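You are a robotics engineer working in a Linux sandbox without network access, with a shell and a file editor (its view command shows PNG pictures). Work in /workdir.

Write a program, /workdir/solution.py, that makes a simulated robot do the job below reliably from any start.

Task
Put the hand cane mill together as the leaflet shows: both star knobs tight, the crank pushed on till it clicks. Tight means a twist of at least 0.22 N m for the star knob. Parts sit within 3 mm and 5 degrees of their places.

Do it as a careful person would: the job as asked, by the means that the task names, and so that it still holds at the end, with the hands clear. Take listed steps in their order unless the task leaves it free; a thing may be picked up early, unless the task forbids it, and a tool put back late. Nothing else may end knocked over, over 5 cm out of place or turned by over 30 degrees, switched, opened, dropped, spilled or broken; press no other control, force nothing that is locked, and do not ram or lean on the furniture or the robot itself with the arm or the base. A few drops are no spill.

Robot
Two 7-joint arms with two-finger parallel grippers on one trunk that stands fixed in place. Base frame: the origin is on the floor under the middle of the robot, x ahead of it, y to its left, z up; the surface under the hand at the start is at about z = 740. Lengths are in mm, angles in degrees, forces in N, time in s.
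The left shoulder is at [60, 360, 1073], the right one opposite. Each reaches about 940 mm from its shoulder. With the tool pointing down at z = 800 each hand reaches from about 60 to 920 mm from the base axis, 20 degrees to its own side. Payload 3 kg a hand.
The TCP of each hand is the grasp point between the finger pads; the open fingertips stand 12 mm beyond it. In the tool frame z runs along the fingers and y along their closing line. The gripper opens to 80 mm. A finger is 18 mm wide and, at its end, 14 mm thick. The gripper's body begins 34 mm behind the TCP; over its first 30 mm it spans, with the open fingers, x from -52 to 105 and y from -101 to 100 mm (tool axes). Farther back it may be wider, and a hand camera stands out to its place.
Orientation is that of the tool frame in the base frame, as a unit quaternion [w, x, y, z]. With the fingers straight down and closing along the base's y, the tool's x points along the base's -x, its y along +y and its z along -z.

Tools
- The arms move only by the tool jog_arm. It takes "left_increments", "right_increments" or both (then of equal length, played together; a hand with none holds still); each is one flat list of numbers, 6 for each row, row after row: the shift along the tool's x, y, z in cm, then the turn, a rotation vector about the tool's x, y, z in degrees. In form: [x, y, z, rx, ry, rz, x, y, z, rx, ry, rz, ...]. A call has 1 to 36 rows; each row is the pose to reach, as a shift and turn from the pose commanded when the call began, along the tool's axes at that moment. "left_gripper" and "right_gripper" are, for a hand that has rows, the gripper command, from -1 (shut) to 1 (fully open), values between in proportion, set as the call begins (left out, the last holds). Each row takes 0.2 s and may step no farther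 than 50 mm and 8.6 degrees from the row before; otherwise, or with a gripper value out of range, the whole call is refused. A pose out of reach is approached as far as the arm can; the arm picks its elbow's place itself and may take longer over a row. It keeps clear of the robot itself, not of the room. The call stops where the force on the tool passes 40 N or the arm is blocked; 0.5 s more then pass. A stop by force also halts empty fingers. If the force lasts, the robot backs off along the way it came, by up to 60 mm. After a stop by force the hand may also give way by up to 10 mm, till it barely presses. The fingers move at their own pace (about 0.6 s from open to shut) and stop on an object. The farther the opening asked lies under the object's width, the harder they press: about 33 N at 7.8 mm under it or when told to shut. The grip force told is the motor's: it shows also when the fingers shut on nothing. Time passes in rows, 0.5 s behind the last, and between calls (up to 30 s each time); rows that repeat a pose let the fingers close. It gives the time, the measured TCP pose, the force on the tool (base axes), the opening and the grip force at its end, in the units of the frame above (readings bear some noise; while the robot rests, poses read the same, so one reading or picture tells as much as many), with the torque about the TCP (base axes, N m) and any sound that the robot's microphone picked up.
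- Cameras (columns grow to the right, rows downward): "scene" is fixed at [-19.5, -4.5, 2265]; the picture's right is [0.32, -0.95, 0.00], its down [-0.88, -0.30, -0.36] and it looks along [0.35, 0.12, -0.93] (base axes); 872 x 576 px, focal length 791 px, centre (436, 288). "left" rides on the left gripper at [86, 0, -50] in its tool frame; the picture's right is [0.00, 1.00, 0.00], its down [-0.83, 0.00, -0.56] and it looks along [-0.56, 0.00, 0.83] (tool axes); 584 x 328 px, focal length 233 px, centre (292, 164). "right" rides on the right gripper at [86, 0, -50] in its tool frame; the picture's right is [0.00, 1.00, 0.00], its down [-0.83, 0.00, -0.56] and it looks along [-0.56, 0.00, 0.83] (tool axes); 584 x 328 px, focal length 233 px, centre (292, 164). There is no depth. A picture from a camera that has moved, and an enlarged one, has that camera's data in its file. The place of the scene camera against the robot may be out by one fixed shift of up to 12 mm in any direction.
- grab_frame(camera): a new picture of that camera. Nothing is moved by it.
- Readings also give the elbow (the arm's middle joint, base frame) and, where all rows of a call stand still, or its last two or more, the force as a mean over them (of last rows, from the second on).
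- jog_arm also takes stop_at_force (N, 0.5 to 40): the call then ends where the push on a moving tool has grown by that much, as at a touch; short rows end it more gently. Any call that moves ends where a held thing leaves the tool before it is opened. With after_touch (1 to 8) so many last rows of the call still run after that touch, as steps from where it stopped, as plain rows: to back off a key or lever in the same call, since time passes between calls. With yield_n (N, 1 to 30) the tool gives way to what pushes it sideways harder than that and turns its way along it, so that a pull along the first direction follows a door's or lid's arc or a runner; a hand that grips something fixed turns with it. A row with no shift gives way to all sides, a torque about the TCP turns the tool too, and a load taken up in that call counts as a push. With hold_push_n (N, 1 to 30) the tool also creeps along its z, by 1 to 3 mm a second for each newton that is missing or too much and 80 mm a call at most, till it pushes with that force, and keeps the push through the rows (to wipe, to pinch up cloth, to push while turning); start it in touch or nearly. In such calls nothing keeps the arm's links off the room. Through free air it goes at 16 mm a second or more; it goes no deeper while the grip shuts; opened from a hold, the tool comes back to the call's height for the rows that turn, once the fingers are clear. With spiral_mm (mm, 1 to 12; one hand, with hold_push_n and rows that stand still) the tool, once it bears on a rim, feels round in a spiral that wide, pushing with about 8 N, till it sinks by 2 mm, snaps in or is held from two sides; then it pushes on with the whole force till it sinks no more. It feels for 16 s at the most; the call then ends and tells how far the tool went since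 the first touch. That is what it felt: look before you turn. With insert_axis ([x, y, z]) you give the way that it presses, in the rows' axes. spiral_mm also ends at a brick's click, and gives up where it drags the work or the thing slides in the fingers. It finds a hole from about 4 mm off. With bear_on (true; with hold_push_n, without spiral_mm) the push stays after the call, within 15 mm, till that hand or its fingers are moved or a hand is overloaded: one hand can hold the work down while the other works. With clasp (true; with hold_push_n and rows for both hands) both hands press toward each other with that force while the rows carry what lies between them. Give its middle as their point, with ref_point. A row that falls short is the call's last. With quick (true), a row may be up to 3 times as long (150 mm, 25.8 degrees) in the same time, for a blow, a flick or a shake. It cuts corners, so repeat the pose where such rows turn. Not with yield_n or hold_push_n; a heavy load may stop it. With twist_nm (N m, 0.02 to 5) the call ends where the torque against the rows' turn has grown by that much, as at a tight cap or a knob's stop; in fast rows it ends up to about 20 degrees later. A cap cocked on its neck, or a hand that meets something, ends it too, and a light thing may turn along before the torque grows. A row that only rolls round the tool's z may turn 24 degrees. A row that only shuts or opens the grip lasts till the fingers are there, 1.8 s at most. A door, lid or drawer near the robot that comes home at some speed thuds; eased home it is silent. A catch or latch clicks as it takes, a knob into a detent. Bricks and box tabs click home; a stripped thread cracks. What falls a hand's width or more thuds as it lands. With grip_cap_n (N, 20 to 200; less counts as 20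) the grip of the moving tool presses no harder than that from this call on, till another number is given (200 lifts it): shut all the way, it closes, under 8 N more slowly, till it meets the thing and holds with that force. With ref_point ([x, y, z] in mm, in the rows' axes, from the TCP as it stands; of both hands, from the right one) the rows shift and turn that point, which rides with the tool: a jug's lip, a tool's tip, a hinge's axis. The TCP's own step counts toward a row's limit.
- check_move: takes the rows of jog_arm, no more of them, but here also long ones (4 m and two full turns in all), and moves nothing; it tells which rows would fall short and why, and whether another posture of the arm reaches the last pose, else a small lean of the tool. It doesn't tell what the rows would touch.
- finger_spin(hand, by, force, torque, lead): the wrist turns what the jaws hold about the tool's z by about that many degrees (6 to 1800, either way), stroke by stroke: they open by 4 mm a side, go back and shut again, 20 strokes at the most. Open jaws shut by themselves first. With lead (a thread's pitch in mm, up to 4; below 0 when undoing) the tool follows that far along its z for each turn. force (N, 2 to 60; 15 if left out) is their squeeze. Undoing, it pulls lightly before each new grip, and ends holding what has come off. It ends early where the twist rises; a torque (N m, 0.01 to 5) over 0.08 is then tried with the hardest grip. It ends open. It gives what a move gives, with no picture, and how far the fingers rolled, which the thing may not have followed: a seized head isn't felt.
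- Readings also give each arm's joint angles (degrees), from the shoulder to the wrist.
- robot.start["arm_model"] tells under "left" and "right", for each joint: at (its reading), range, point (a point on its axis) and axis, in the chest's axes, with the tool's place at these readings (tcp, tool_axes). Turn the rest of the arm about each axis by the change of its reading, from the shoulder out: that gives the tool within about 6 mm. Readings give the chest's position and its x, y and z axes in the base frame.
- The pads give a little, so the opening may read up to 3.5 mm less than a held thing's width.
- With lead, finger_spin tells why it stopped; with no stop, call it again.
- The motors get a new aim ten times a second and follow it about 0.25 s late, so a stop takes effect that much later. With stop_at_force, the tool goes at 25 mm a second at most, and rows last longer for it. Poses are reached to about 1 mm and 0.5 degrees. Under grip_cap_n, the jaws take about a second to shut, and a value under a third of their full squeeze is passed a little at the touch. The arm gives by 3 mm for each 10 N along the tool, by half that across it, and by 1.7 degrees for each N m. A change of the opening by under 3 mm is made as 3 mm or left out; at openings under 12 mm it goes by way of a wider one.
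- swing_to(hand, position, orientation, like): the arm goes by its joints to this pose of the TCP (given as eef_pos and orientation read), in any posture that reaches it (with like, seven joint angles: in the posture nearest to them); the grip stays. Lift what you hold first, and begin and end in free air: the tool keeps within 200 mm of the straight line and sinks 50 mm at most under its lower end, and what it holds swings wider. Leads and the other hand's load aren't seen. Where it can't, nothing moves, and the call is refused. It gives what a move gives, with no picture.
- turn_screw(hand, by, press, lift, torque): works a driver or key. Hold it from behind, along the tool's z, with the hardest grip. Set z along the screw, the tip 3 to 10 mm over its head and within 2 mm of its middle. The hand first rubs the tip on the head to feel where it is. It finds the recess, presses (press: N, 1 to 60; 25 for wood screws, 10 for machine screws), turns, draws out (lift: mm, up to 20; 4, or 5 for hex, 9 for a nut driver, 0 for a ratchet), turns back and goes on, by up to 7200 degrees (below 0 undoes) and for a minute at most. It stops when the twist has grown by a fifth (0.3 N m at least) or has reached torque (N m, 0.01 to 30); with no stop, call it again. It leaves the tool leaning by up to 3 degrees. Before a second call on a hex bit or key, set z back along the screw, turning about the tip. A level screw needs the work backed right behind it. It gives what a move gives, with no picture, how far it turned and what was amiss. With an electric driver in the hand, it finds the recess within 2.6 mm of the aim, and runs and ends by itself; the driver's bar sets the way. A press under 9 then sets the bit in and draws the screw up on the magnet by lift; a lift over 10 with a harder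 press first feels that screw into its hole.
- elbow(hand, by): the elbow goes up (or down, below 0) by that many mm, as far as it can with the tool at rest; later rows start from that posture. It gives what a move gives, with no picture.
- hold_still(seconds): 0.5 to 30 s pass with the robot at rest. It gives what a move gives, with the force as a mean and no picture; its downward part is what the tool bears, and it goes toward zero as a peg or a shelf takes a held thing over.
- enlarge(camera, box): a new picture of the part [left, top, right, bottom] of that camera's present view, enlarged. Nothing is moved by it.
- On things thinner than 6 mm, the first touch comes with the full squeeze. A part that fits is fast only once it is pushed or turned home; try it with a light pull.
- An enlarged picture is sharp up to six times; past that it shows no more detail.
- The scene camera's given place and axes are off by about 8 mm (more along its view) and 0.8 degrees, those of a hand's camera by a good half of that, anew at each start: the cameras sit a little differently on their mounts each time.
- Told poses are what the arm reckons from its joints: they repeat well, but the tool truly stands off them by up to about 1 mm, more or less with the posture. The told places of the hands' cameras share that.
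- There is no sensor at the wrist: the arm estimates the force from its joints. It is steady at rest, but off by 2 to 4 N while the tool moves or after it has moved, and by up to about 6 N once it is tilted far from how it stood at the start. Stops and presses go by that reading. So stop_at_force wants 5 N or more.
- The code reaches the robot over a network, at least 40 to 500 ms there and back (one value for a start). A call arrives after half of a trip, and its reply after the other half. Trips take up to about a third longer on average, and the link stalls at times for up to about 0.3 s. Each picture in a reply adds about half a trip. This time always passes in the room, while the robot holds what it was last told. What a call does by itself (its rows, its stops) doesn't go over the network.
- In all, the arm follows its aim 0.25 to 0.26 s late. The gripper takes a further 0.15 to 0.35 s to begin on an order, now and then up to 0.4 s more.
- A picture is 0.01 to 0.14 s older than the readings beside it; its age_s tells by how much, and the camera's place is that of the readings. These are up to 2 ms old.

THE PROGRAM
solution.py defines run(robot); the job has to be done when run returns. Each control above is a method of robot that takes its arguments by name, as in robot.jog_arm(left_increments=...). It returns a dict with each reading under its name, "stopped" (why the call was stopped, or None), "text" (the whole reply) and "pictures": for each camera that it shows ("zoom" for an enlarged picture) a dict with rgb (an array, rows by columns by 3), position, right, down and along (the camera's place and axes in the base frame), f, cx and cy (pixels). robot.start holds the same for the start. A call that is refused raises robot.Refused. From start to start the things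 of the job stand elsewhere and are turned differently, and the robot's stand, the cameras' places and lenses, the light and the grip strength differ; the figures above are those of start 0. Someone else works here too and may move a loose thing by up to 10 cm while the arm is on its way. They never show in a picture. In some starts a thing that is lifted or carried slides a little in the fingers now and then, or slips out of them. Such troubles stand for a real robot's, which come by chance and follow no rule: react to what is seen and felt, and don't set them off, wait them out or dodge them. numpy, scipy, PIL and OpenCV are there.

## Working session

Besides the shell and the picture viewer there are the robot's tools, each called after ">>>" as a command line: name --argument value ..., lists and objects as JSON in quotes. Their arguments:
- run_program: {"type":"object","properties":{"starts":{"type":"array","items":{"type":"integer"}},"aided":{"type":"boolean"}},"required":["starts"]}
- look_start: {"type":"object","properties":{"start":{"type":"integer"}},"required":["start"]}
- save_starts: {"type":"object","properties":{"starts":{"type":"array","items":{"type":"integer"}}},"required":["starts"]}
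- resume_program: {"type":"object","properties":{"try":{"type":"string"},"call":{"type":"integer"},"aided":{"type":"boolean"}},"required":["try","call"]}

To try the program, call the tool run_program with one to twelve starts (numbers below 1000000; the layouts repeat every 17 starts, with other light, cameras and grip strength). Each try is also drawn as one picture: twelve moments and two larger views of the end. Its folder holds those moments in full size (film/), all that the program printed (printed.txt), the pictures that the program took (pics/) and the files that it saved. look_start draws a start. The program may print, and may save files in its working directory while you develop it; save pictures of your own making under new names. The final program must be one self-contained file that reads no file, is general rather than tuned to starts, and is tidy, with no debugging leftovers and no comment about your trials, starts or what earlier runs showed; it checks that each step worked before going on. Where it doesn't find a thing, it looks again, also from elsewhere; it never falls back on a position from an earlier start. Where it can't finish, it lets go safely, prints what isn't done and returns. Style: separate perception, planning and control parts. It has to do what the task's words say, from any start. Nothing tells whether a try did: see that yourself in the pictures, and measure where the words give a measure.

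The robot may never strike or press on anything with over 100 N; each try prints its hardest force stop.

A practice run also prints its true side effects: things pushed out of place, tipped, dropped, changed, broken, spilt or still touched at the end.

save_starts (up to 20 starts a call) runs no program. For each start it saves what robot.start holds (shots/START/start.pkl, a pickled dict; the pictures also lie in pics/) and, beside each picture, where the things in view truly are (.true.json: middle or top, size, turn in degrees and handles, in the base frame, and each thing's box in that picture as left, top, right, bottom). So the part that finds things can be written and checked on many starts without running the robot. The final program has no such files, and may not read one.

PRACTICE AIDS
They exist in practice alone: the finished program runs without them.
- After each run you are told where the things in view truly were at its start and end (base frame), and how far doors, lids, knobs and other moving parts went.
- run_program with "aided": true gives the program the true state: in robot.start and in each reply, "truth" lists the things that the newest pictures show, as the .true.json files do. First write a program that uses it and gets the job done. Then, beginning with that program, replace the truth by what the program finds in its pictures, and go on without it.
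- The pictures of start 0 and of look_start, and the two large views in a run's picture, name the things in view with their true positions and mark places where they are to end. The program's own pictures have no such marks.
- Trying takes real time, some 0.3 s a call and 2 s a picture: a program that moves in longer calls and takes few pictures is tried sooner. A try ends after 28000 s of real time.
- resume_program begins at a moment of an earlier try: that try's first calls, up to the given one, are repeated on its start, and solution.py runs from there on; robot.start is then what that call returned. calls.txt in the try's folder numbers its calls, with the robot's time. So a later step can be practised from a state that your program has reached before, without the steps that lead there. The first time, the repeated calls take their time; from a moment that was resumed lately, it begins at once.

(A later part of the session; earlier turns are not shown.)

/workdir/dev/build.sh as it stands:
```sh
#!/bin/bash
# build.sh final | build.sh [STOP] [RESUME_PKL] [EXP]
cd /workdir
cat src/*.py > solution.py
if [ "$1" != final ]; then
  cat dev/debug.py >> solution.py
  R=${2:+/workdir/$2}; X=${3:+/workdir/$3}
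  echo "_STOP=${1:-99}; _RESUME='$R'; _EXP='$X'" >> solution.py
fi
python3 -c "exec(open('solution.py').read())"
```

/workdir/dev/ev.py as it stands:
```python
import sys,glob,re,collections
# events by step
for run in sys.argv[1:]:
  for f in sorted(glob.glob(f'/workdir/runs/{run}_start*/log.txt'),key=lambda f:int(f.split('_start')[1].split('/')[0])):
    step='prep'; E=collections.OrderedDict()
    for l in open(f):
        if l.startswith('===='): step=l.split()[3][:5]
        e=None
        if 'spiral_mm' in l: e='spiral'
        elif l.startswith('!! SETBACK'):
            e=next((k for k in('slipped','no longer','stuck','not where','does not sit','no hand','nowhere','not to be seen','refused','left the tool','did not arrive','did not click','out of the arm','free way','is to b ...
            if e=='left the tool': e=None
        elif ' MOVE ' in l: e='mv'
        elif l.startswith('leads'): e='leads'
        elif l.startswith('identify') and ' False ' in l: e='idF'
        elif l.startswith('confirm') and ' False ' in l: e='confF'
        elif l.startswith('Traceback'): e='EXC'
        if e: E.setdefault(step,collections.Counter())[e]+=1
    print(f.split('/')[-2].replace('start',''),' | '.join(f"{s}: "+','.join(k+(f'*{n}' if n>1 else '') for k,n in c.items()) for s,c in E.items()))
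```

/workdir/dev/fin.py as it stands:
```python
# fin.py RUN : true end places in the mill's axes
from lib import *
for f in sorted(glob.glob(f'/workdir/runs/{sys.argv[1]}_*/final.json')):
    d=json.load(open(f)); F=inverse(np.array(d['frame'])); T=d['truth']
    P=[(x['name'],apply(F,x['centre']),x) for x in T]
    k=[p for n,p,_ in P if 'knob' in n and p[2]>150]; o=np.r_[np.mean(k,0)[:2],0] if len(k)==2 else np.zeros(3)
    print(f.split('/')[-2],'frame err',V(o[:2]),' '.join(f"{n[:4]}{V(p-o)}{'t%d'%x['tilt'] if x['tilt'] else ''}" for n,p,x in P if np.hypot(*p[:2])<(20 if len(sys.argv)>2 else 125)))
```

>>> run_program --starts '[66,67,74,75,76,77,78,79]' --aided true

```text
start 66: the program ran to its end; ended at 1415 s after 622 calls; force stops 0; side effects: none; picture: runs/050_start66/film.png
truly, at the start (base frame, mm): juice pan middle [463.0, 275.0, 752.0], turned 17.0 degrees; pulp sieve middle [478.0, 526.0, 750.0], turned -120.0 degrees; low bearing block middle [718.0, 139.0, 749.0], turned 67.0 degrees; tall bearing block middle [675.0, 37.0, 764.0], turned -3.0 degrees; pinned bearing block middle [865.0, 226.0, 755.0], turned 16.0 degrees; rubber buffer middle [507.0, -330.0, 748.0], turned -33.0 degrees; low bearing block middle [725.0, -47.0, 749.0], turned 37.0 degrees; tall bearing block middle [586.0, -8.0, 764.0], turned 124.0 degrees; pinned bearing block middle [500.0, 48.0, 755.0], turned -91.0 degrees; rubber buffer middle [825.0, -124.0, 748.0], turned 73.0 degrees; short roller middle [716.0, 404.0, 776.0], turned -1.0 degrees; long roller middle [799.0, 389.0, 776.0], turned -1.0 degrees; bridge plate middle [777.0, 80.0, 759.0], turned -95.0 degrees; gear cover middle [838.0, 571.0, 811.0], turned -144.0 degrees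; star knob middle [405.0, 124.0, 754.0], turned 3.0 degrees; star knob middle [705.0, -106.0, 754.0], turned -10.0 degrees
truly, at the end (base frame, mm): juice pan middle [624.0, 154.0, 762.0], turned -95.0 degrees; pulp sieve middle [623.0, 154.0, 772.0], turned -96.0 degrees; pinned bearing block middle [629.0, 213.0, 876.0], turned -96.0 degrees; tall bearing block middle [629.0, 213.0, 836.0], turned -96.0 degrees; rubber buffer middle [630.0, 213.0, 887.0], turned -90.0 degrees; short roller middle [625.0, 166.0, 812.0], turned -5.0 degrees; long roller middle [623.0, 154.0, 861.0], turned 174.0 degrees; bridge plate middle [624.0, 154.0, 901.0], turned -96.0 degrees; gear cover middle [633.0, 247.0, 821.0], turned -96.0 degrees; star knob middle [597.0, 99.0, 920.0], turned -22.0 degrees; star knob middle [650.0, 211.0, 920.0], turned 38.0 degrees; crank middle [612.0, 30.0, 817.0], turned -5.0 degrees
The mill is put together.
filled 17 cpu 81 wall 1240 rss 208

start 67: the program ran to its end; ended at 1638 s after 658 calls; force stops 0; side effects: none; picture: runs/050_start67/film.png
truly, at the start (base frame, mm): juice pan middle [466.0, 344.0, 752.0], turned 78.0 degrees; pulp sieve middle [484.0, 510.0, 750.0], turned -76.0 degrees; low bearing block middle [681.0, 25.0, 749.0], turned -70.0 degrees; tall bearing block middle [822.0, -72.0, 764.0], turned 76.0 degrees; pinned bearing block middle [435.0, 164.0, 755.0], turned 168.0 degrees; rubber buffer middle [456.0, -301.0, 748.0], turned 136.0 degrees; low bearing block middle [708.0, -80.0, 749.0], turned 96.0 degrees; tall bearing block middle [598.0, -22.0, 764.0], turned 126.0 degrees; pinned bearing block middle [721.0, -176.0, 755.0], turned -91.0 degrees; rubber buffer middle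 [653.0, -272.0, 748.0], turned 159.0 degrees; short roller middle [613.0, 475.0, 776.0], turned 15.0 degrees; long roller middle [697.0, 485.0, 776.0], turned 15.0 degrees; bridge plate middle [715.0, 196.0, 759.0], turned -66.0 degrees; gear cover middle [704.0, 684.0, 811.0], turned 67.0 degrees; star knob middle [595.0, -359.0, 754.0], turned 80.0 degrees; star knob middle [393.0, -5.0, 754.0], turned -143.0 degrees
truly, at the end (base frame, mm): juice pan middle [552.0, 167.0, 762.0], turned 93.0 degrees; pulp sieve middle [552.0, 167.0, 772.0], turned -87.0 degrees; tall bearing block middle [555.0, 110.0, 836.0], turned -87.0 degrees; pinned bearing block middle [555.0, 110.0, 876.0], turned -87.0 degrees; short roller middle [551.0, 179.0, 812.0], turned 3.0 degrees; long roller middle [552.0, 166.0, 861.0], turned -177.0 degrees; bridge plate middle [552.0, 168.0, 901.0], turned -87.0 degrees; gear cover middle [547.0, 261.0, 821.0], turned -87.0 degrees; star knob middle [534.0, 109.0, 920.0], turned 113.0 degrees; star knob middle [571.0, 227.0, 920.0], turned -137.0 degrees; crank middle [558.0, 41.0, 817.0], turned 4.0 degrees
The mill is put together.
filled 17 cpu 103 wall 1386 rss 216

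start 74: the program ran to its end; ended at 1903 s after 720 calls; force stops 0; side effects: none; picture: runs/050_start74/film.png
truly, at the start (base frame, mm): juice pan middle [428.0, 331.0, 752.0], turned -37.0 degrees; pulp sieve middle [447.0, 506.0, 750.0], turned 90.0 degrees; low bearing block middle [827.0, -97.0, 749.0], turned 106.0 degrees; tall bearing block middle [427.0, -37.0, 764.0], turned -62.0 degrees; pinned bearing block middle [768.0, 117.0, 755.0], turned -87.0 degrees; rubber buffer middle [556.0, -152.0, 748.0], turned -41.0 degrees; low bearing block middle [570.0, -97.0, 749.0], turned 168.0 degrees; tall bearing block middle [630.0, -334.0, 764.0], turned -154.0 degrees; pinned bearing block middle [437.0, -228.0, 755.0], turned 79.0 degrees; rubber buffer middle [565.0, -383.0, 748.0], turned -62.0 degrees; short roller middle [661.0, 290.0, 776.0], turned -9.0 degrees; long roller middle [741.0, 263.0, 776.0], turned -9.0 degrees; bridge plate middle [758.0, 4.0, 759.0], turned -85.0 degrees; gear cover middle [717.0, 554.0, 811.0], turned 118.0 degrees; star knob middle [692.0, -75.0, 754.0], turned -152.0 degrees; star knob middle [674.0, -186.0, 754.0], turned 6.0 degrees
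truly, at the end (base frame, mm): juice pan middle [593.0, 50.0, 762.0], turned -85.0 degrees; pulp sieve middle [594.0, 49.0, 772.0], turned 95.0 degrees; tall bearing block middle [598.0, -8.0, 836.0], turned -85.0 degrees; pinned bearing block middle [588.0, 109.0, 876.0], turned -85.0 degrees; rubber buffer middle [588.0, 108.0, 887.0], turned -65.0 degrees; tall bearing block middle [588.0, 109.0, 836.0], turned -85.0 degrees; pinned bearing block middle [598.0, -7.0, 876.0], turned -85.0 degrees; short roller middle [592.0, 61.0, 812.0], turned 5.0 degrees; long roller middle [593.0, 49.0, 861.0], turned -175.0 degrees; bridge plate middle [593.0, 50.0, 901.0], turned -85.0 degrees; gear cover middle [585.0, 142.0, 821.0], turned -85.0 degrees; star knob middle [609.0, 110.0, 920.0], turned -15.0 degrees; star knob middle [577.0, -9.0, 920.0], turned 54.0 degrees; crank middle [604.0, -75.0, 817.0], turned -176.0 degrees
The mill is put together.
filled 17 cpu 104 wall 1546 rss 210

start 75: the program ran to its end; ended at 1651 s after 701 calls; force stops 0; side effects: none; picture: runs/050_start75/film.png
truly, at the start (base frame, mm): juice pan middle [439.0, 226.0, 752.0], turned 17.0 degrees; pulp sieve middle [685.0, 520.0, 750.0], turned -71.0 degrees; low bearing block middle [506.0, -106.0, 749.0], turned 118.0 degrees; tall bearing block middle [634.0, -236.0, 764.0], turned 61.0 degrees; pinned bearing block middle [535.0, -452.0, 755.0], turned -138.0 degrees; rubber buffer middle [803.0, -204.0, 748.0], turned 17.0 degrees; low bearing block middle [773.0, -128.0, 749.0], turned -68.0 degrees; tall bearing block middle [625.0, -120.0, 764.0], turned -142.0 degrees; pinned bearing block middle [800.0, 49.0, 755.0], turned 168.0 degrees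; rubber buffer middle [498.0, -183.0, 748.0], turned -122.0 degrees; short roller middle [639.0, 290.0, 776.0], turned 6.0 degrees; long roller middle [724.0, 285.0, 776.0], turned 6.0 degrees; bridge plate middle [739.0, -2.0, 759.0], turned -88.0 degrees; gear cover middle [697.0, 120.0, 811.0], turned -14.0 degrees; star knob middle [664.0, -53.0, 754.0], turned -121.0 degrees; star knob middle [487.0, -307.0, 754.0], turned 146.0 degrees
truly, at the end (base frame, mm): juice pan middle [576.0, 50.0, 762.0], turned 92.0 degrees; pulp sieve middle [577.0, 52.0, 772.0], turned -88.0 degrees; tall bearing block middle [579.0, -6.0, 836.0], turned 92.0 degrees; pinned bearing block middle [575.0, 110.0, 876.0], turned -88.0 degrees; rubber buffer middle [576.0, 110.0, 887.0], turned -80.0 degrees; short roller middle [576.0, 62.0, 812.0], turned 2.0 degrees; long roller middle [577.0, 48.0, 861.0], turned -178.0 degrees; bridge plate middle [578.0, 51.0, 901.0], turned -88.0 degrees; gear cover middle [573.0, 143.0, 821.0], turned -88.0 degrees; star knob middle [596.0, 110.0, 920.0], turned -140.0 degrees; star knob middle [558.0, -8.0, 920.0], turned 169.0 degrees; crank middle [581.0, -76.0, 817.0], turned -179.0 degrees
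The mill is put together.
filled 17 cpu 63 wall 1348 rss 178

start 76: the program ran to its end; ended at 1402 s after 606 calls; force stops 0; side effects: none; picture: runs/050_start76/film.png
truly, at the start (base frame, mm): juice pan middle [526.0, 415.0, 752.0], turned 153.0 degrees; pulp sieve middle [606.0, 627.0, 750.0], turned -25.0 degrees; low bearing block middle [618.0, -42.0, 749.0], turned -173.0 degrees; tall bearing block middle [752.0, 224.0, 764.0], turned 156.0 degrees; pinned bearing block middle [503.0, 51.0, 755.0], turned -136.0 degrees; rubber buffer middle [596.0, -122.0, 748.0], turned -9.0 degrees; low bearing block middle [648.0, 38.0, 749.0], turned 19.0 degrees; tall bearing block middle [391.0, -95.0, 764.0], turned 46.0 degrees; pinned bearing block middle [435.0, 277.0, 755.0], turned -105.0 degrees; rubber buffer middle [342.0, 7.0, 748.0], turned -42.0 degrees; short roller middle [651.0, 454.0, 776.0], turned 6.0 degrees; long roller middle [736.0, 450.0, 776.0], turned 6.0 degrees; bridge plate middle [759.0, 112.0, 759.0], turned -101.0 degrees; gear cover middle [791.0, 638.0, 811.0], turned 158.0 degrees; star knob middle [564.0, 88.0, 754.0], turned 168.0 degrees; star knob middle [703.0, -61.0, 754.0], turned 99.0 degrees
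truly, at the end (base frame, mm): juice pan middle [592.0, 195.0, 762.0], turned 91.0 degrees; pulp sieve middle [591.0, 195.0, 772.0], turned -89.0 degrees; tall bearing block middle [591.0, 252.0, 836.0], turned -89.0 degrees; pinned bearing block middle [591.0, 252.0, 876.0], turned -89.0 degrees; rubber buffer middle [591.0, 251.0, 887.0], turned 38.0 degrees; short roller middle [592.0, 204.0, 812.0], turned 1.0 degrees; long roller middle [592.0, 192.0, 861.0], turned -179.0 degrees; bridge plate middle [593.0, 193.0, 901.0], turned -89.0 degrees; gear cover middle [591.0, 285.0, 821.0], turned -89.0 degrees; star knob middle [612.0, 252.0, 920.0], turned 101.0 degrees; star knob middle [572.0, 135.0, 920.0], turned 108.0 degrees; crank middle [596.0, 67.0, 817.0], turned 2.0 degrees
The mill is put together.
filled 17 cpu 91 wall 1242 rss 215

start 77: the program ran to its end; ended at 1249 s after 574 calls; force stops 0; side effects: none; picture: runs/050_start77/film.png
truly, at the start (base frame, mm): juice pan middle [546.0, 269.0, 752.0], turned -69.0 degrees; pulp sieve middle [474.0, 387.0, 750.0], turned -85.0 degrees; low bearing block middle [485.0, 59.0, 749.0], turned 5.0 degrees; tall bearing block middle [506.0, -277.0, 764.0], turned -45.0 degrees; pinned bearing block middle [671.0, -440.0, 755.0], turned 43.0 degrees; rubber buffer middle [493.0, 2.0, 748.0], turned 26.0 degrees; low bearing block middle [490.0, -92.0, 749.0], turned 122.0 degrees; tall bearing block middle [739.0, -182.0, 764.0], turned -143.0 degrees; pinned bearing block middle [891.0, -159.0, 755.0], turned -176.0 degrees; rubber buffer middle [628.0, -374.0, 748.0], turned 65.0 degrees; short roller middle [701.0, 362.0, 776.0], turned -12.0 degrees; long roller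 middle [781.0, 331.0, 776.0], turned -12.0 degrees; bridge plate middle [770.0, 140.0, 759.0], turned -102.0 degrees; gear cover middle [457.0, 508.0, 811.0], turned -103.0 degrees; star knob middle [729.0, 0.0, 754.0], turned 120.0 degrees; star knob middle [666.0, -112.0, 754.0], turned 4.0 degrees
truly, at the end (base frame, mm): juice pan middle [608.0, 73.0, 762.0], turned -88.0 degrees; pulp sieve middle [608.0, 74.0, 772.0], turned -88.0 degrees; tall bearing block middle [610.0, 16.0, 836.0], turned 92.0 degrees; pinned bearing block middle [610.0, 16.0, 876.0], turned 92.0 degrees; rubber buffer middle [606.0, 132.0, 887.0], turned 42.0 degrees; pinned bearing block middle [606.0, 132.0, 876.0], turned 92.0 degrees; short roller middle [608.0, 84.0, 812.0], turned 1.0 degrees; long roller middle [608.0, 72.0, 861.0], turned -178.0 degrees; bridge plate middle [609.0, 74.0, 901.0], turned -88.0 degrees; gear cover middle [606.0, 166.0, 821.0], turned -88.0 degrees; star knob middle [627.0, 132.0, 920.0], turned 102.0 degrees; star knob middle [589.0, 15.0, 920.0], turned -11.0 degrees; crank middle [612.0, -52.0, 817.0], turned 4.0 degrees
The mill is put together.
filled 17 cpu 66 wall 1090 rss 216

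start 78: the program ran to its end; ended at 1710 s after 721 calls; force stops 0; side effects: none; picture: runs/050_start78/film.png
truly, at the start (base frame, mm): juice pan middle [366.0, 216.0, 752.0], turned 161.0 degrees; pulp sieve middle [414.0, 492.0, 750.0], turned -74.0 degrees; low bearing block middle [635.0, 89.0, 749.0], turned -89.0 degrees; tall bearing block middle [685.0, 304.0, 764.0], turned 10.0 degrees; pinned bearing block middle [641.0, -314.0, 755.0], turned -174.0 degrees; rubber buffer middle [406.0, -70.0, 748.0], turned -53.0 degrees; low bearing block middle [622.0, -127.0, 749.0], turned -179.0 degrees; tall bearing block middle [527.0, -215.0, 764.0], turned 175.0 degrees; pinned bearing block middle [646.0, 25.0, 755.0], turned 89.0 degrees; rubber buffer middle [725.0, 1.0, 748.0], turned -100.0 degrees; short roller middle [605.0, 440.0, 776.0], turned 31.0 degrees; long roller middle [684.0, 472.0, 776.0], turned 31.0 degrees; bridge plate middle [741.0, 135.0, 759.0], turned -87.0 degrees; gear cover middle [724.0, 636.0, 811.0], turned 97.0 degrees; star knob middle [808.0, -169.0, 754.0], turned -124.0 degrees; star knob middle [450.0, -328.0, 754.0], turned 137.0 degrees
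truly, at the end (base frame, mm): juice pan middle [542.0, 198.0, 762.0], turned 96.0 degrees; pulp sieve middle [543.0, 198.0, 772.0], turned -84.0 degrees; tall bearing block middle [549.0, 142.0, 836.0], turned 96.0 degrees; rubber buffer middle [537.0, 258.0, 887.0], turned -31.0 degrees; short roller middle [542.0, 211.0, 812.0], turned 6.0 degrees; long roller middle [544.0, 198.0, 861.0], turned 6.0 degrees; bridge plate middle [543.0, 200.0, 901.0], turned -84.0 degrees; gear cover middle [533.0, 291.0, 821.0], turned -84.0 degrees; star knob middle [528.0, 140.0, 920.0], turned -14.0 degrees; star knob middle [558.0, 259.0, 920.0], turned -132.0 degrees; crank middle [556.0, 74.0, 817.0], turned -176.0 degrees
The mill is put together.
filled 17 cpu 83 wall 1404 rss 188

start 79: the program ran to its end; ended at 1635 s after 646 calls; force stops 0; side effects: none; picture: runs/050_start79/film.png
truly, at the start (base frame, mm): juice pan middle [398.0, 272.0, 752.0], turned -67.0 degrees; pulp sieve middle [524.0, 490.0, 750.0], turned 11.0 degrees; low bearing block middle [656.0, -175.0, 749.0], turned 47.0 degrees; tall bearing block middle [543.0, -222.0, 764.0], turned 18.0 degrees; pinned bearing block middle [360.0, -144.0, 755.0], turned 116.0 degrees; rubber buffer middle [805.0, -303.0, 748.0], turned -51.0 degrees; low bearing block middle [443.0, -180.0, 749.0], turned 35.0 degrees; tall bearing block middle [551.0, -134.0, 764.0], turned 140.0 degrees; pinned bearing block middle [639.0, -277.0, 755.0], turned -28.0 degrees; rubber buffer middle [395.0, -295.0, 748.0], turned -148.0 degrees; short roller middle [652.0, 422.0, 776.0], turned -6.0 degrees; long roller middle [734.0, 400.0, 776.0], turned -6.0 degrees; bridge plate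 middle [709.0, 27.0, 759.0], turned -56.0 degrees; gear cover middle [635.0, 685.0, 811.0], turned 179.0 degrees; star knob middle [604.0, 9.0, 754.0], turned -177.0 degrees; star knob middle [528.0, -322.0, 754.0], turned 68.0 degrees
truly, at the end (base frame, mm): juice pan middle [565.0, 145.0, 762.0], turned -93.0 degrees; pulp sieve middle [565.0, 145.0, 772.0], turned -93.0 degrees; pinned bearing block middle [562.0, 88.0, 876.0], turned -92.0 degrees; rubber buffer middle [567.0, 204.0, 887.0], turned 95.0 degrees; tall bearing block middle [563.0, 88.0, 836.0], turned -93.0 degrees; pinned bearing block middle [567.0, 204.0, 876.0], turned 88.0 degrees; short roller middle [565.0, 156.0, 812.0], turned -2.0 degrees; long roller middle [565.0, 142.0, 861.0], turned 178.0 degrees; bridge plate middle [564.0, 145.0, 901.0], turned -93.0 degrees; gear cover middle [569.0, 238.0, 821.0], turned -93.0 degrees; star knob middle [588.0, 202.0, 920.0], turned 148.0 degrees; star knob middle [541.0, 88.0, 920.0], turned 43.0 degrees; crank middle [560.0, 18.0, 817.0], turned -2.0 degrees
The mill is put together.
filled 17 cpu 63 wall 1317 rss 179
```

```bash
cd /workdir; dev/py dev/fin.py 050 | cut -c1-420; dev/py dev/ev.py 050; grep -h -E "^confirm juice|pan_error" runs/050_*/log.txt | cut -c1-120; sed -n '/STEP .* crank/,$p' runs/050_start78/log.txt | grep -v "^ .*F \[-\?[0-4] -\?[0-4] -\?[0-4]\] .*\] $" | sed -E "s/ q \[[^]]*\]//" | cut -c1-240 | tail -14; grep "long r" runs/050_start78/log.txt | cut -c1-140
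```

```text
050_start66 frame err [-0.2 0.6] juic[0.6 -0.9 22.8] pulp[-0.4 -1.0 32.8] pinn[-0.1 58.3 136.8] tall[-0.1 58.3 96.8] rubb[0.9 58.4 147.8] shor[0.5 11.1 72.8]t90 long[-0.4 -1.0 121.8]t90 brid[0.6 -0.9 161.8] gear[0.6 92.5 81.8] star[-20.9 -58.3 180.8] star[20.9 58.3 180.8] cran[0.7 -125.5 77.8]t90
050_start67 frame err [1.0 -0.8] juic[-0.5 -0.9 22.2] pulp[-0.5 -0.9 32.2] low [-0.4 -58.0 63.2] rubb[-0.4 -58.0 147.2] tall[-0.4 -58.0 96.2] pinn[-0.4 -58.0 136.2] shor[-0.9 11.1 72.2]t90 long[-0.6 -2.0 121.2]t90 brid[-0.5 0.0 161.2] gear[-0.7 93.2 81.2] star[-21.5 -58.0 180.2] star[21.5 58.0 180.2]
050_start74 frame err [0.1 0.4] juic[0.0 -0.5 22.6] pulp[0.9 -1.6 32.6] tall[0.1 -58.7 96.6] pinn[-0.1 58.7 136.6] rubb[-0.1 57.7 147.6] tall[-0.0 58.7 96.6] pinn[0.2 -57.7 136.6] shor[-0.1 10.6 72.6]t90 long[-0.1 -1.5 121.6]t90 brid[-0.0 -0.5 161.6] gear[-0.3 91.9 81.6] star[20.9 57.9 180.6] star[-20.9 -57.9 180.5]
050_start75 frame err [0.0 -1.0] juic[-1.0 -1.0 22.8] pulp[0.0 1.0 32.8] tall[-0.2 -57.0 96.8] pinn[0.3 59.0 136.7] rubb[1.3 59.0 147.7] shor[-0.6 11.0 72.7]t90 long[-0.1 -3.0 121.8]t90 brid[1.0 -0.0 161.8] gear[-0.4 92.1 81.7] star[21.3 58.2 180.7] star[-21.3 -58.2 180.8]
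050_start76 frame err [0.0 -0.1] juic[0.0 1.5 23.0] pulp[-1.0 1.5 33.0] tall[0.4 58.5 97.0] pinn[0.4 58.5 137.0] rubb[0.4 57.5 148.0] shor[0.3 10.5 73.0]t90 long[-0.0 -1.5 122.0]t90 brid[1.0 -0.5 162.0] gear[1.2 91.5 82.0] star[21.4 58.0 181.0] star[-21.4 -58.0 181.0]
050_start77 frame err [-0.8 -0.0] juic[-0.0 -0.5 22.2] pulp[0.0 0.5 32.2] tall[0.2 -57.5 96.2] pinn[0.2 -57.5 136.2] rubb[-0.2 58.5 147.2] pinn[-0.2 58.5 136.2] shor[0.3 10.5 72.2]t90 long[-0.1 -1.5 121.2]t90 brid[1.0 0.5 161.2] gear[0.9 92.5 81.2] star[20.8 57.9 180.2] star[-20.8 -57.9 180.2]
050_start78 frame err [0.4 -0.7] juic[-1.1 -1.4 22.3] pulp[-0.2 -1.5 32.3] tall[-0.1 -57.8 96.3] rubb[0.2 58.8 147.3] shor[0.2 11.5 72.3]t90 long[0.8 -1.6 121.3]t90 brid[0.1 0.5 161.3] gear[-0.4 92.0 81.3] star[-21.2 -57.6 180.3] star[21.2 57.6 180.3]
050_start79 frame err [-0.5 -0.7] juic[0.5 0.0 22.4] pulp[0.5 0.0 32.4] pinn[0.1 -57.1 136.4] rubb[-0.2 59.1 147.4] tall[1.1 -57.0 96.4] pinn[-0.1 59.1 136.4] shor[0.0 11.0 72.4]t90 long[0.6 -3.0 121.4]t90 brid[-0.5 -0.0 161.4] gear[0.3 93.1 81.4] star[20.9 58.0 180.4] star[-20.9 -58.0 180.4]
050_66 juice: not where | pulp: spiral | low: mv | pinne: mv,slipped | rubbe: mv | star: spiral | gear: mv
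050_67 pulp: mv*2 | low: slipped*2,mv*2 | short: slipped | tall: mv | pinne: mv
050_74 juice: slipped | low: mv*2,no longer | tall: slipped*2 | star: mv,refused | gear: slipped,mv*2 | crank: mv
050_75 pulp: mv | low: spiral | short: mv*2 | pinne: mv | rubbe: spiral*2 | star: mv,spiral
050_76 pulp: spiral*2 | low: confF | pinne: mv | star: mv | gear: mv
050_77 pulp: not where,spiral | pinne: mv | star: mv
050_78 low: no longer,spiral | tall: spiral | rubbe: spiral | crank: slipped,mv
050_79 gear: mv
confirm juice  True 0.63 vis 0.77 [-0.9 -0.5 0.0 -0.0 -0.0 0.2] truth-est [-0.9 0.6 1.0] tilt 0 <10>
pan_error [0.2 -0.4 0.0]
confirm juice  True 0.60 vis 0.72 [1.5 -1.1 -0.1 -0.1 0.0 0.3] truth-est [-0.4 -0.3 0.6] tilt 0 <8>
pan_error [0.0 -0.7 0.0]
confirm juice  True 0.67 vis 0.73 [-2.3 -1.3 0.0 -0.0 0.0 -0.0] truth-est [-0.4 0.1 0.8] tilt 0 <10>
pan_error [-0.2 -0.1 0.0]
confirm juice  True 0.65 vis 0.71 [-1.9 -0.9 -0.0 0.0 0.0 -0.2] truth-est [-0.9 -0.1 1.0] tilt 0 <8>
pan_error [-0.5 -1.0 0.0]
confirm juice  True 0.56 vis 0.63 [2.2 -0.6 -0.1 -0.1 -0.1 0.1] truth-est [-0.5 -0.8 1.3] tilt 0 <8>
pan_error [-0.6 2.1 0.0]
confirm juice  True 0.61 vis 0.78 [-0.9 -0.9 0.0 -0.1 0.0 0.3] truth-est [-1.8 0.3 0.5] tilt 0 <8>
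pan_error [0.3 -0.0 0.0]
confirm juice  True 0.64 vis 0.75 [-1.0 -1.1 -0.0 0.0 -0.0 0.1] truth-est [-0.8 -0.3 0.6] tilt 0 <9>
pan_error [0.0 0.4 -0.0]
confirm juice  True 0.67 vis 0.71 [-0.8 -1.5 0.0 -0.0 -0.0 0.2] truth-est [-0.4 0.2 0.6] tilt 0 <9>
pan_error [0.2 -0.1 0.0]
identify crank [690 69 753] True crank 0.53 [677 113 753] up [-0.02 -0.04 -1.00]  <77>
PLAN crank right MOVE from [633 160] to [555 -153 752] cost 5+5 w 22.8 lean 3
inspect crank  0.53 [-0.1 0.6 -0.0 0.0 0.0 0.4]  <78>
  675 1610s r jog_a n5  [668.2 68.7 821.5] F [-0 -0 -5] M [-0.18 0.15 -0.01] w 22.3 
held crank 0.66 [-0.4 -0.0 -0.0 0.2 -0.5 -0.1]  <79>
identify crank [602 -56 753] True crank 0.48 [569 -91 753] up [-0.02 -0.04 -1.00]  <80>
PLAN crank right seat from [555 -153] to [551 122 861] cost 4+6 w 24 lean 19
inspect crank  0.54 [0.6 0.7 -0.0 -0.0 -0.0 -0.6]  <81>
held crank 0.63 [-0.2 0.1 -0.0 -0.1 0.7 -0.1]  <82>
remeasure frame True [-0.0 0.7 -0.0 -0.0 0.0 0.0]
held crank 0.52 [-0.1 -0.1 -0.0 0.0 0.0 0.0]  <83>
remeasure frame False [0.0 0.0 0.0 -0.0 0.0 0.0]
  713 1696s r jog_a n27 {'stop_at_force': 30} [552.6 118.1 870.1] F [-1 -3 -2] M [-0.30 -0.05 0.14] w 23.5 ## {'stopped': "stopped in row 22 (right hand): TOUCH", 'heard': 'snap'}
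confirm crank True 0.75 vis 0.88 [0.0 -0.0 0.7 0.0 0.0 0.3]  <84>
==== STEP 5 long roller call 358 t 625.5
PLAN long roller left seat from [686 476] to [543 200 861] cost 2+0 w 43.6 lean 0
inspect long r  0.46 [-4.0 -0.9 0.0 0.0 -0.0 -0.7] truth-est [-0.7 1.6 0.2] tilt 90 <38>
held long r 0.51 [0.0 0.0 -0.4 -0.1 -0.0 0.1] truth-est [-0.1 1.1 -0.9] tilt 89 <39>
held long r 0.59 [0.1 -0.0 -0.3 0.4 -0.0 -0.1] truth-est [-0.4 1.4 -0.7] tilt 90 <40>
confirm long r True 0.41 vis 0.94 [0.4 -0.0 -0.0 0.0 -0.0 0.3] truth-est [-0.3 1.1 0.3] tilt 90 <41>
```

```bash
cd /workdir && bash dev/build.sh final && cp solution.py dev/final_v8.py && wc -l solution.py && awk 'length>120' solution.py | wc -l && sed -n 1,45p solution.py && grep -n -i -E "truth|open\(|pickle|debug|print\(|log\(|import os|sleep|start [0-9]" solution.py; python3 -m pyflakes solution.py 2>&1 | head; python3 - <<'EOF'
import ast,re
src=open('/workdir/solution.py').read()
t=ast.parse(src)
names=[n.name for n in ast.walk(t) if isinstance(n,(ast.FunctionDef,ast.ClassDef))]
names+=[x.id for n in t.body if isinstance(n,ast.Assign) for tg in n.targets for x in ast.walk(tg) if isinstance(x,ast.Name)]
names+=[a.asname or a.name for n in t.body if isinstance(n,(ast.Import,ast.ImportFrom)) for a in n.names]
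print('unused:',[n for n in set(names) if len(re.findall(r'\b'+n+r'\b',src))<2])
EOF
python3 -c "print([(s,s%17) for s in [20014,21035,22056,23077,24098,25119,26140,27161,28182,29203,30224,31245]])"
```

```text
2371 solution.py
0
"""Puts the hand cane mill together with two arms, in the order of the leaflet.

Geometry    rigid poses, and the parts and the hand as unions of convex pieces
Perception  finds those shapes in pictures by their edges and colours
Planning    arm postures, grips and ways that touch nothing
Control     motion, touch and grip of one arm
Job         the steps of the leaflet, each checked before the next

Lengths are in mm and angles in degrees. A pose is a 4 x 4 matrix.
"""
import itertools
import re
from contextlib import suppress
from dataclasses import dataclass, replace
from functools import cached_property, lru_cache

import cv2
import numpy as np
from scipy.ndimage import median_filter
from scipy.optimize import linear_sum_assignment
from scipy.spatial import ConvexHull, cKDTree
from scipy.spatial.transform import Rotation

# =============================================================================
# Geometry
# =============================================================================

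TABLE = 740.0


def shift(x=0.0, y=0.0, z=0.0):
    pose = np.eye(4)
    pose[:3, 3] = x, y, z
    return pose


def screw(six):
    """The pose given by a shift and a rotation vector."""
    pose = shift(*six[:3])
    pose[:3, :3] = cv2.Rodrigues(np.radians(np.asarray(six[3:], float)))[0]
    return pose


def unscrew(pose):
    return np.r_[pose[:3, 3], Rotation.from_matrix(pose[:3, :3]).as_rotvec(degrees=True)]
561:        red, green, blue = cv2.split(np.log(rgb + np.median(rgb[::4, ::4]) / 18 + 0.5))
1651:    def is_open(self, seat, solids):
1663:        for pose in seat.entries(self.scene) * self.is_open(seat, solids):
2367:        print(f"Stopped: {setback}.")
2371:        print(f"Not fitted: {', '.join(undone)}." if undone else "The mill is put together.")
python3.13: No module named pyflakes
unused: []
[(20014, 5), (21035, 6), (22056, 7), (23077, 8), (24098, 9), (25119, 10), (26140, 11), (27161, 12), (28182, 13), (29203, 14), (30224, 15), (31245, 16)]
```

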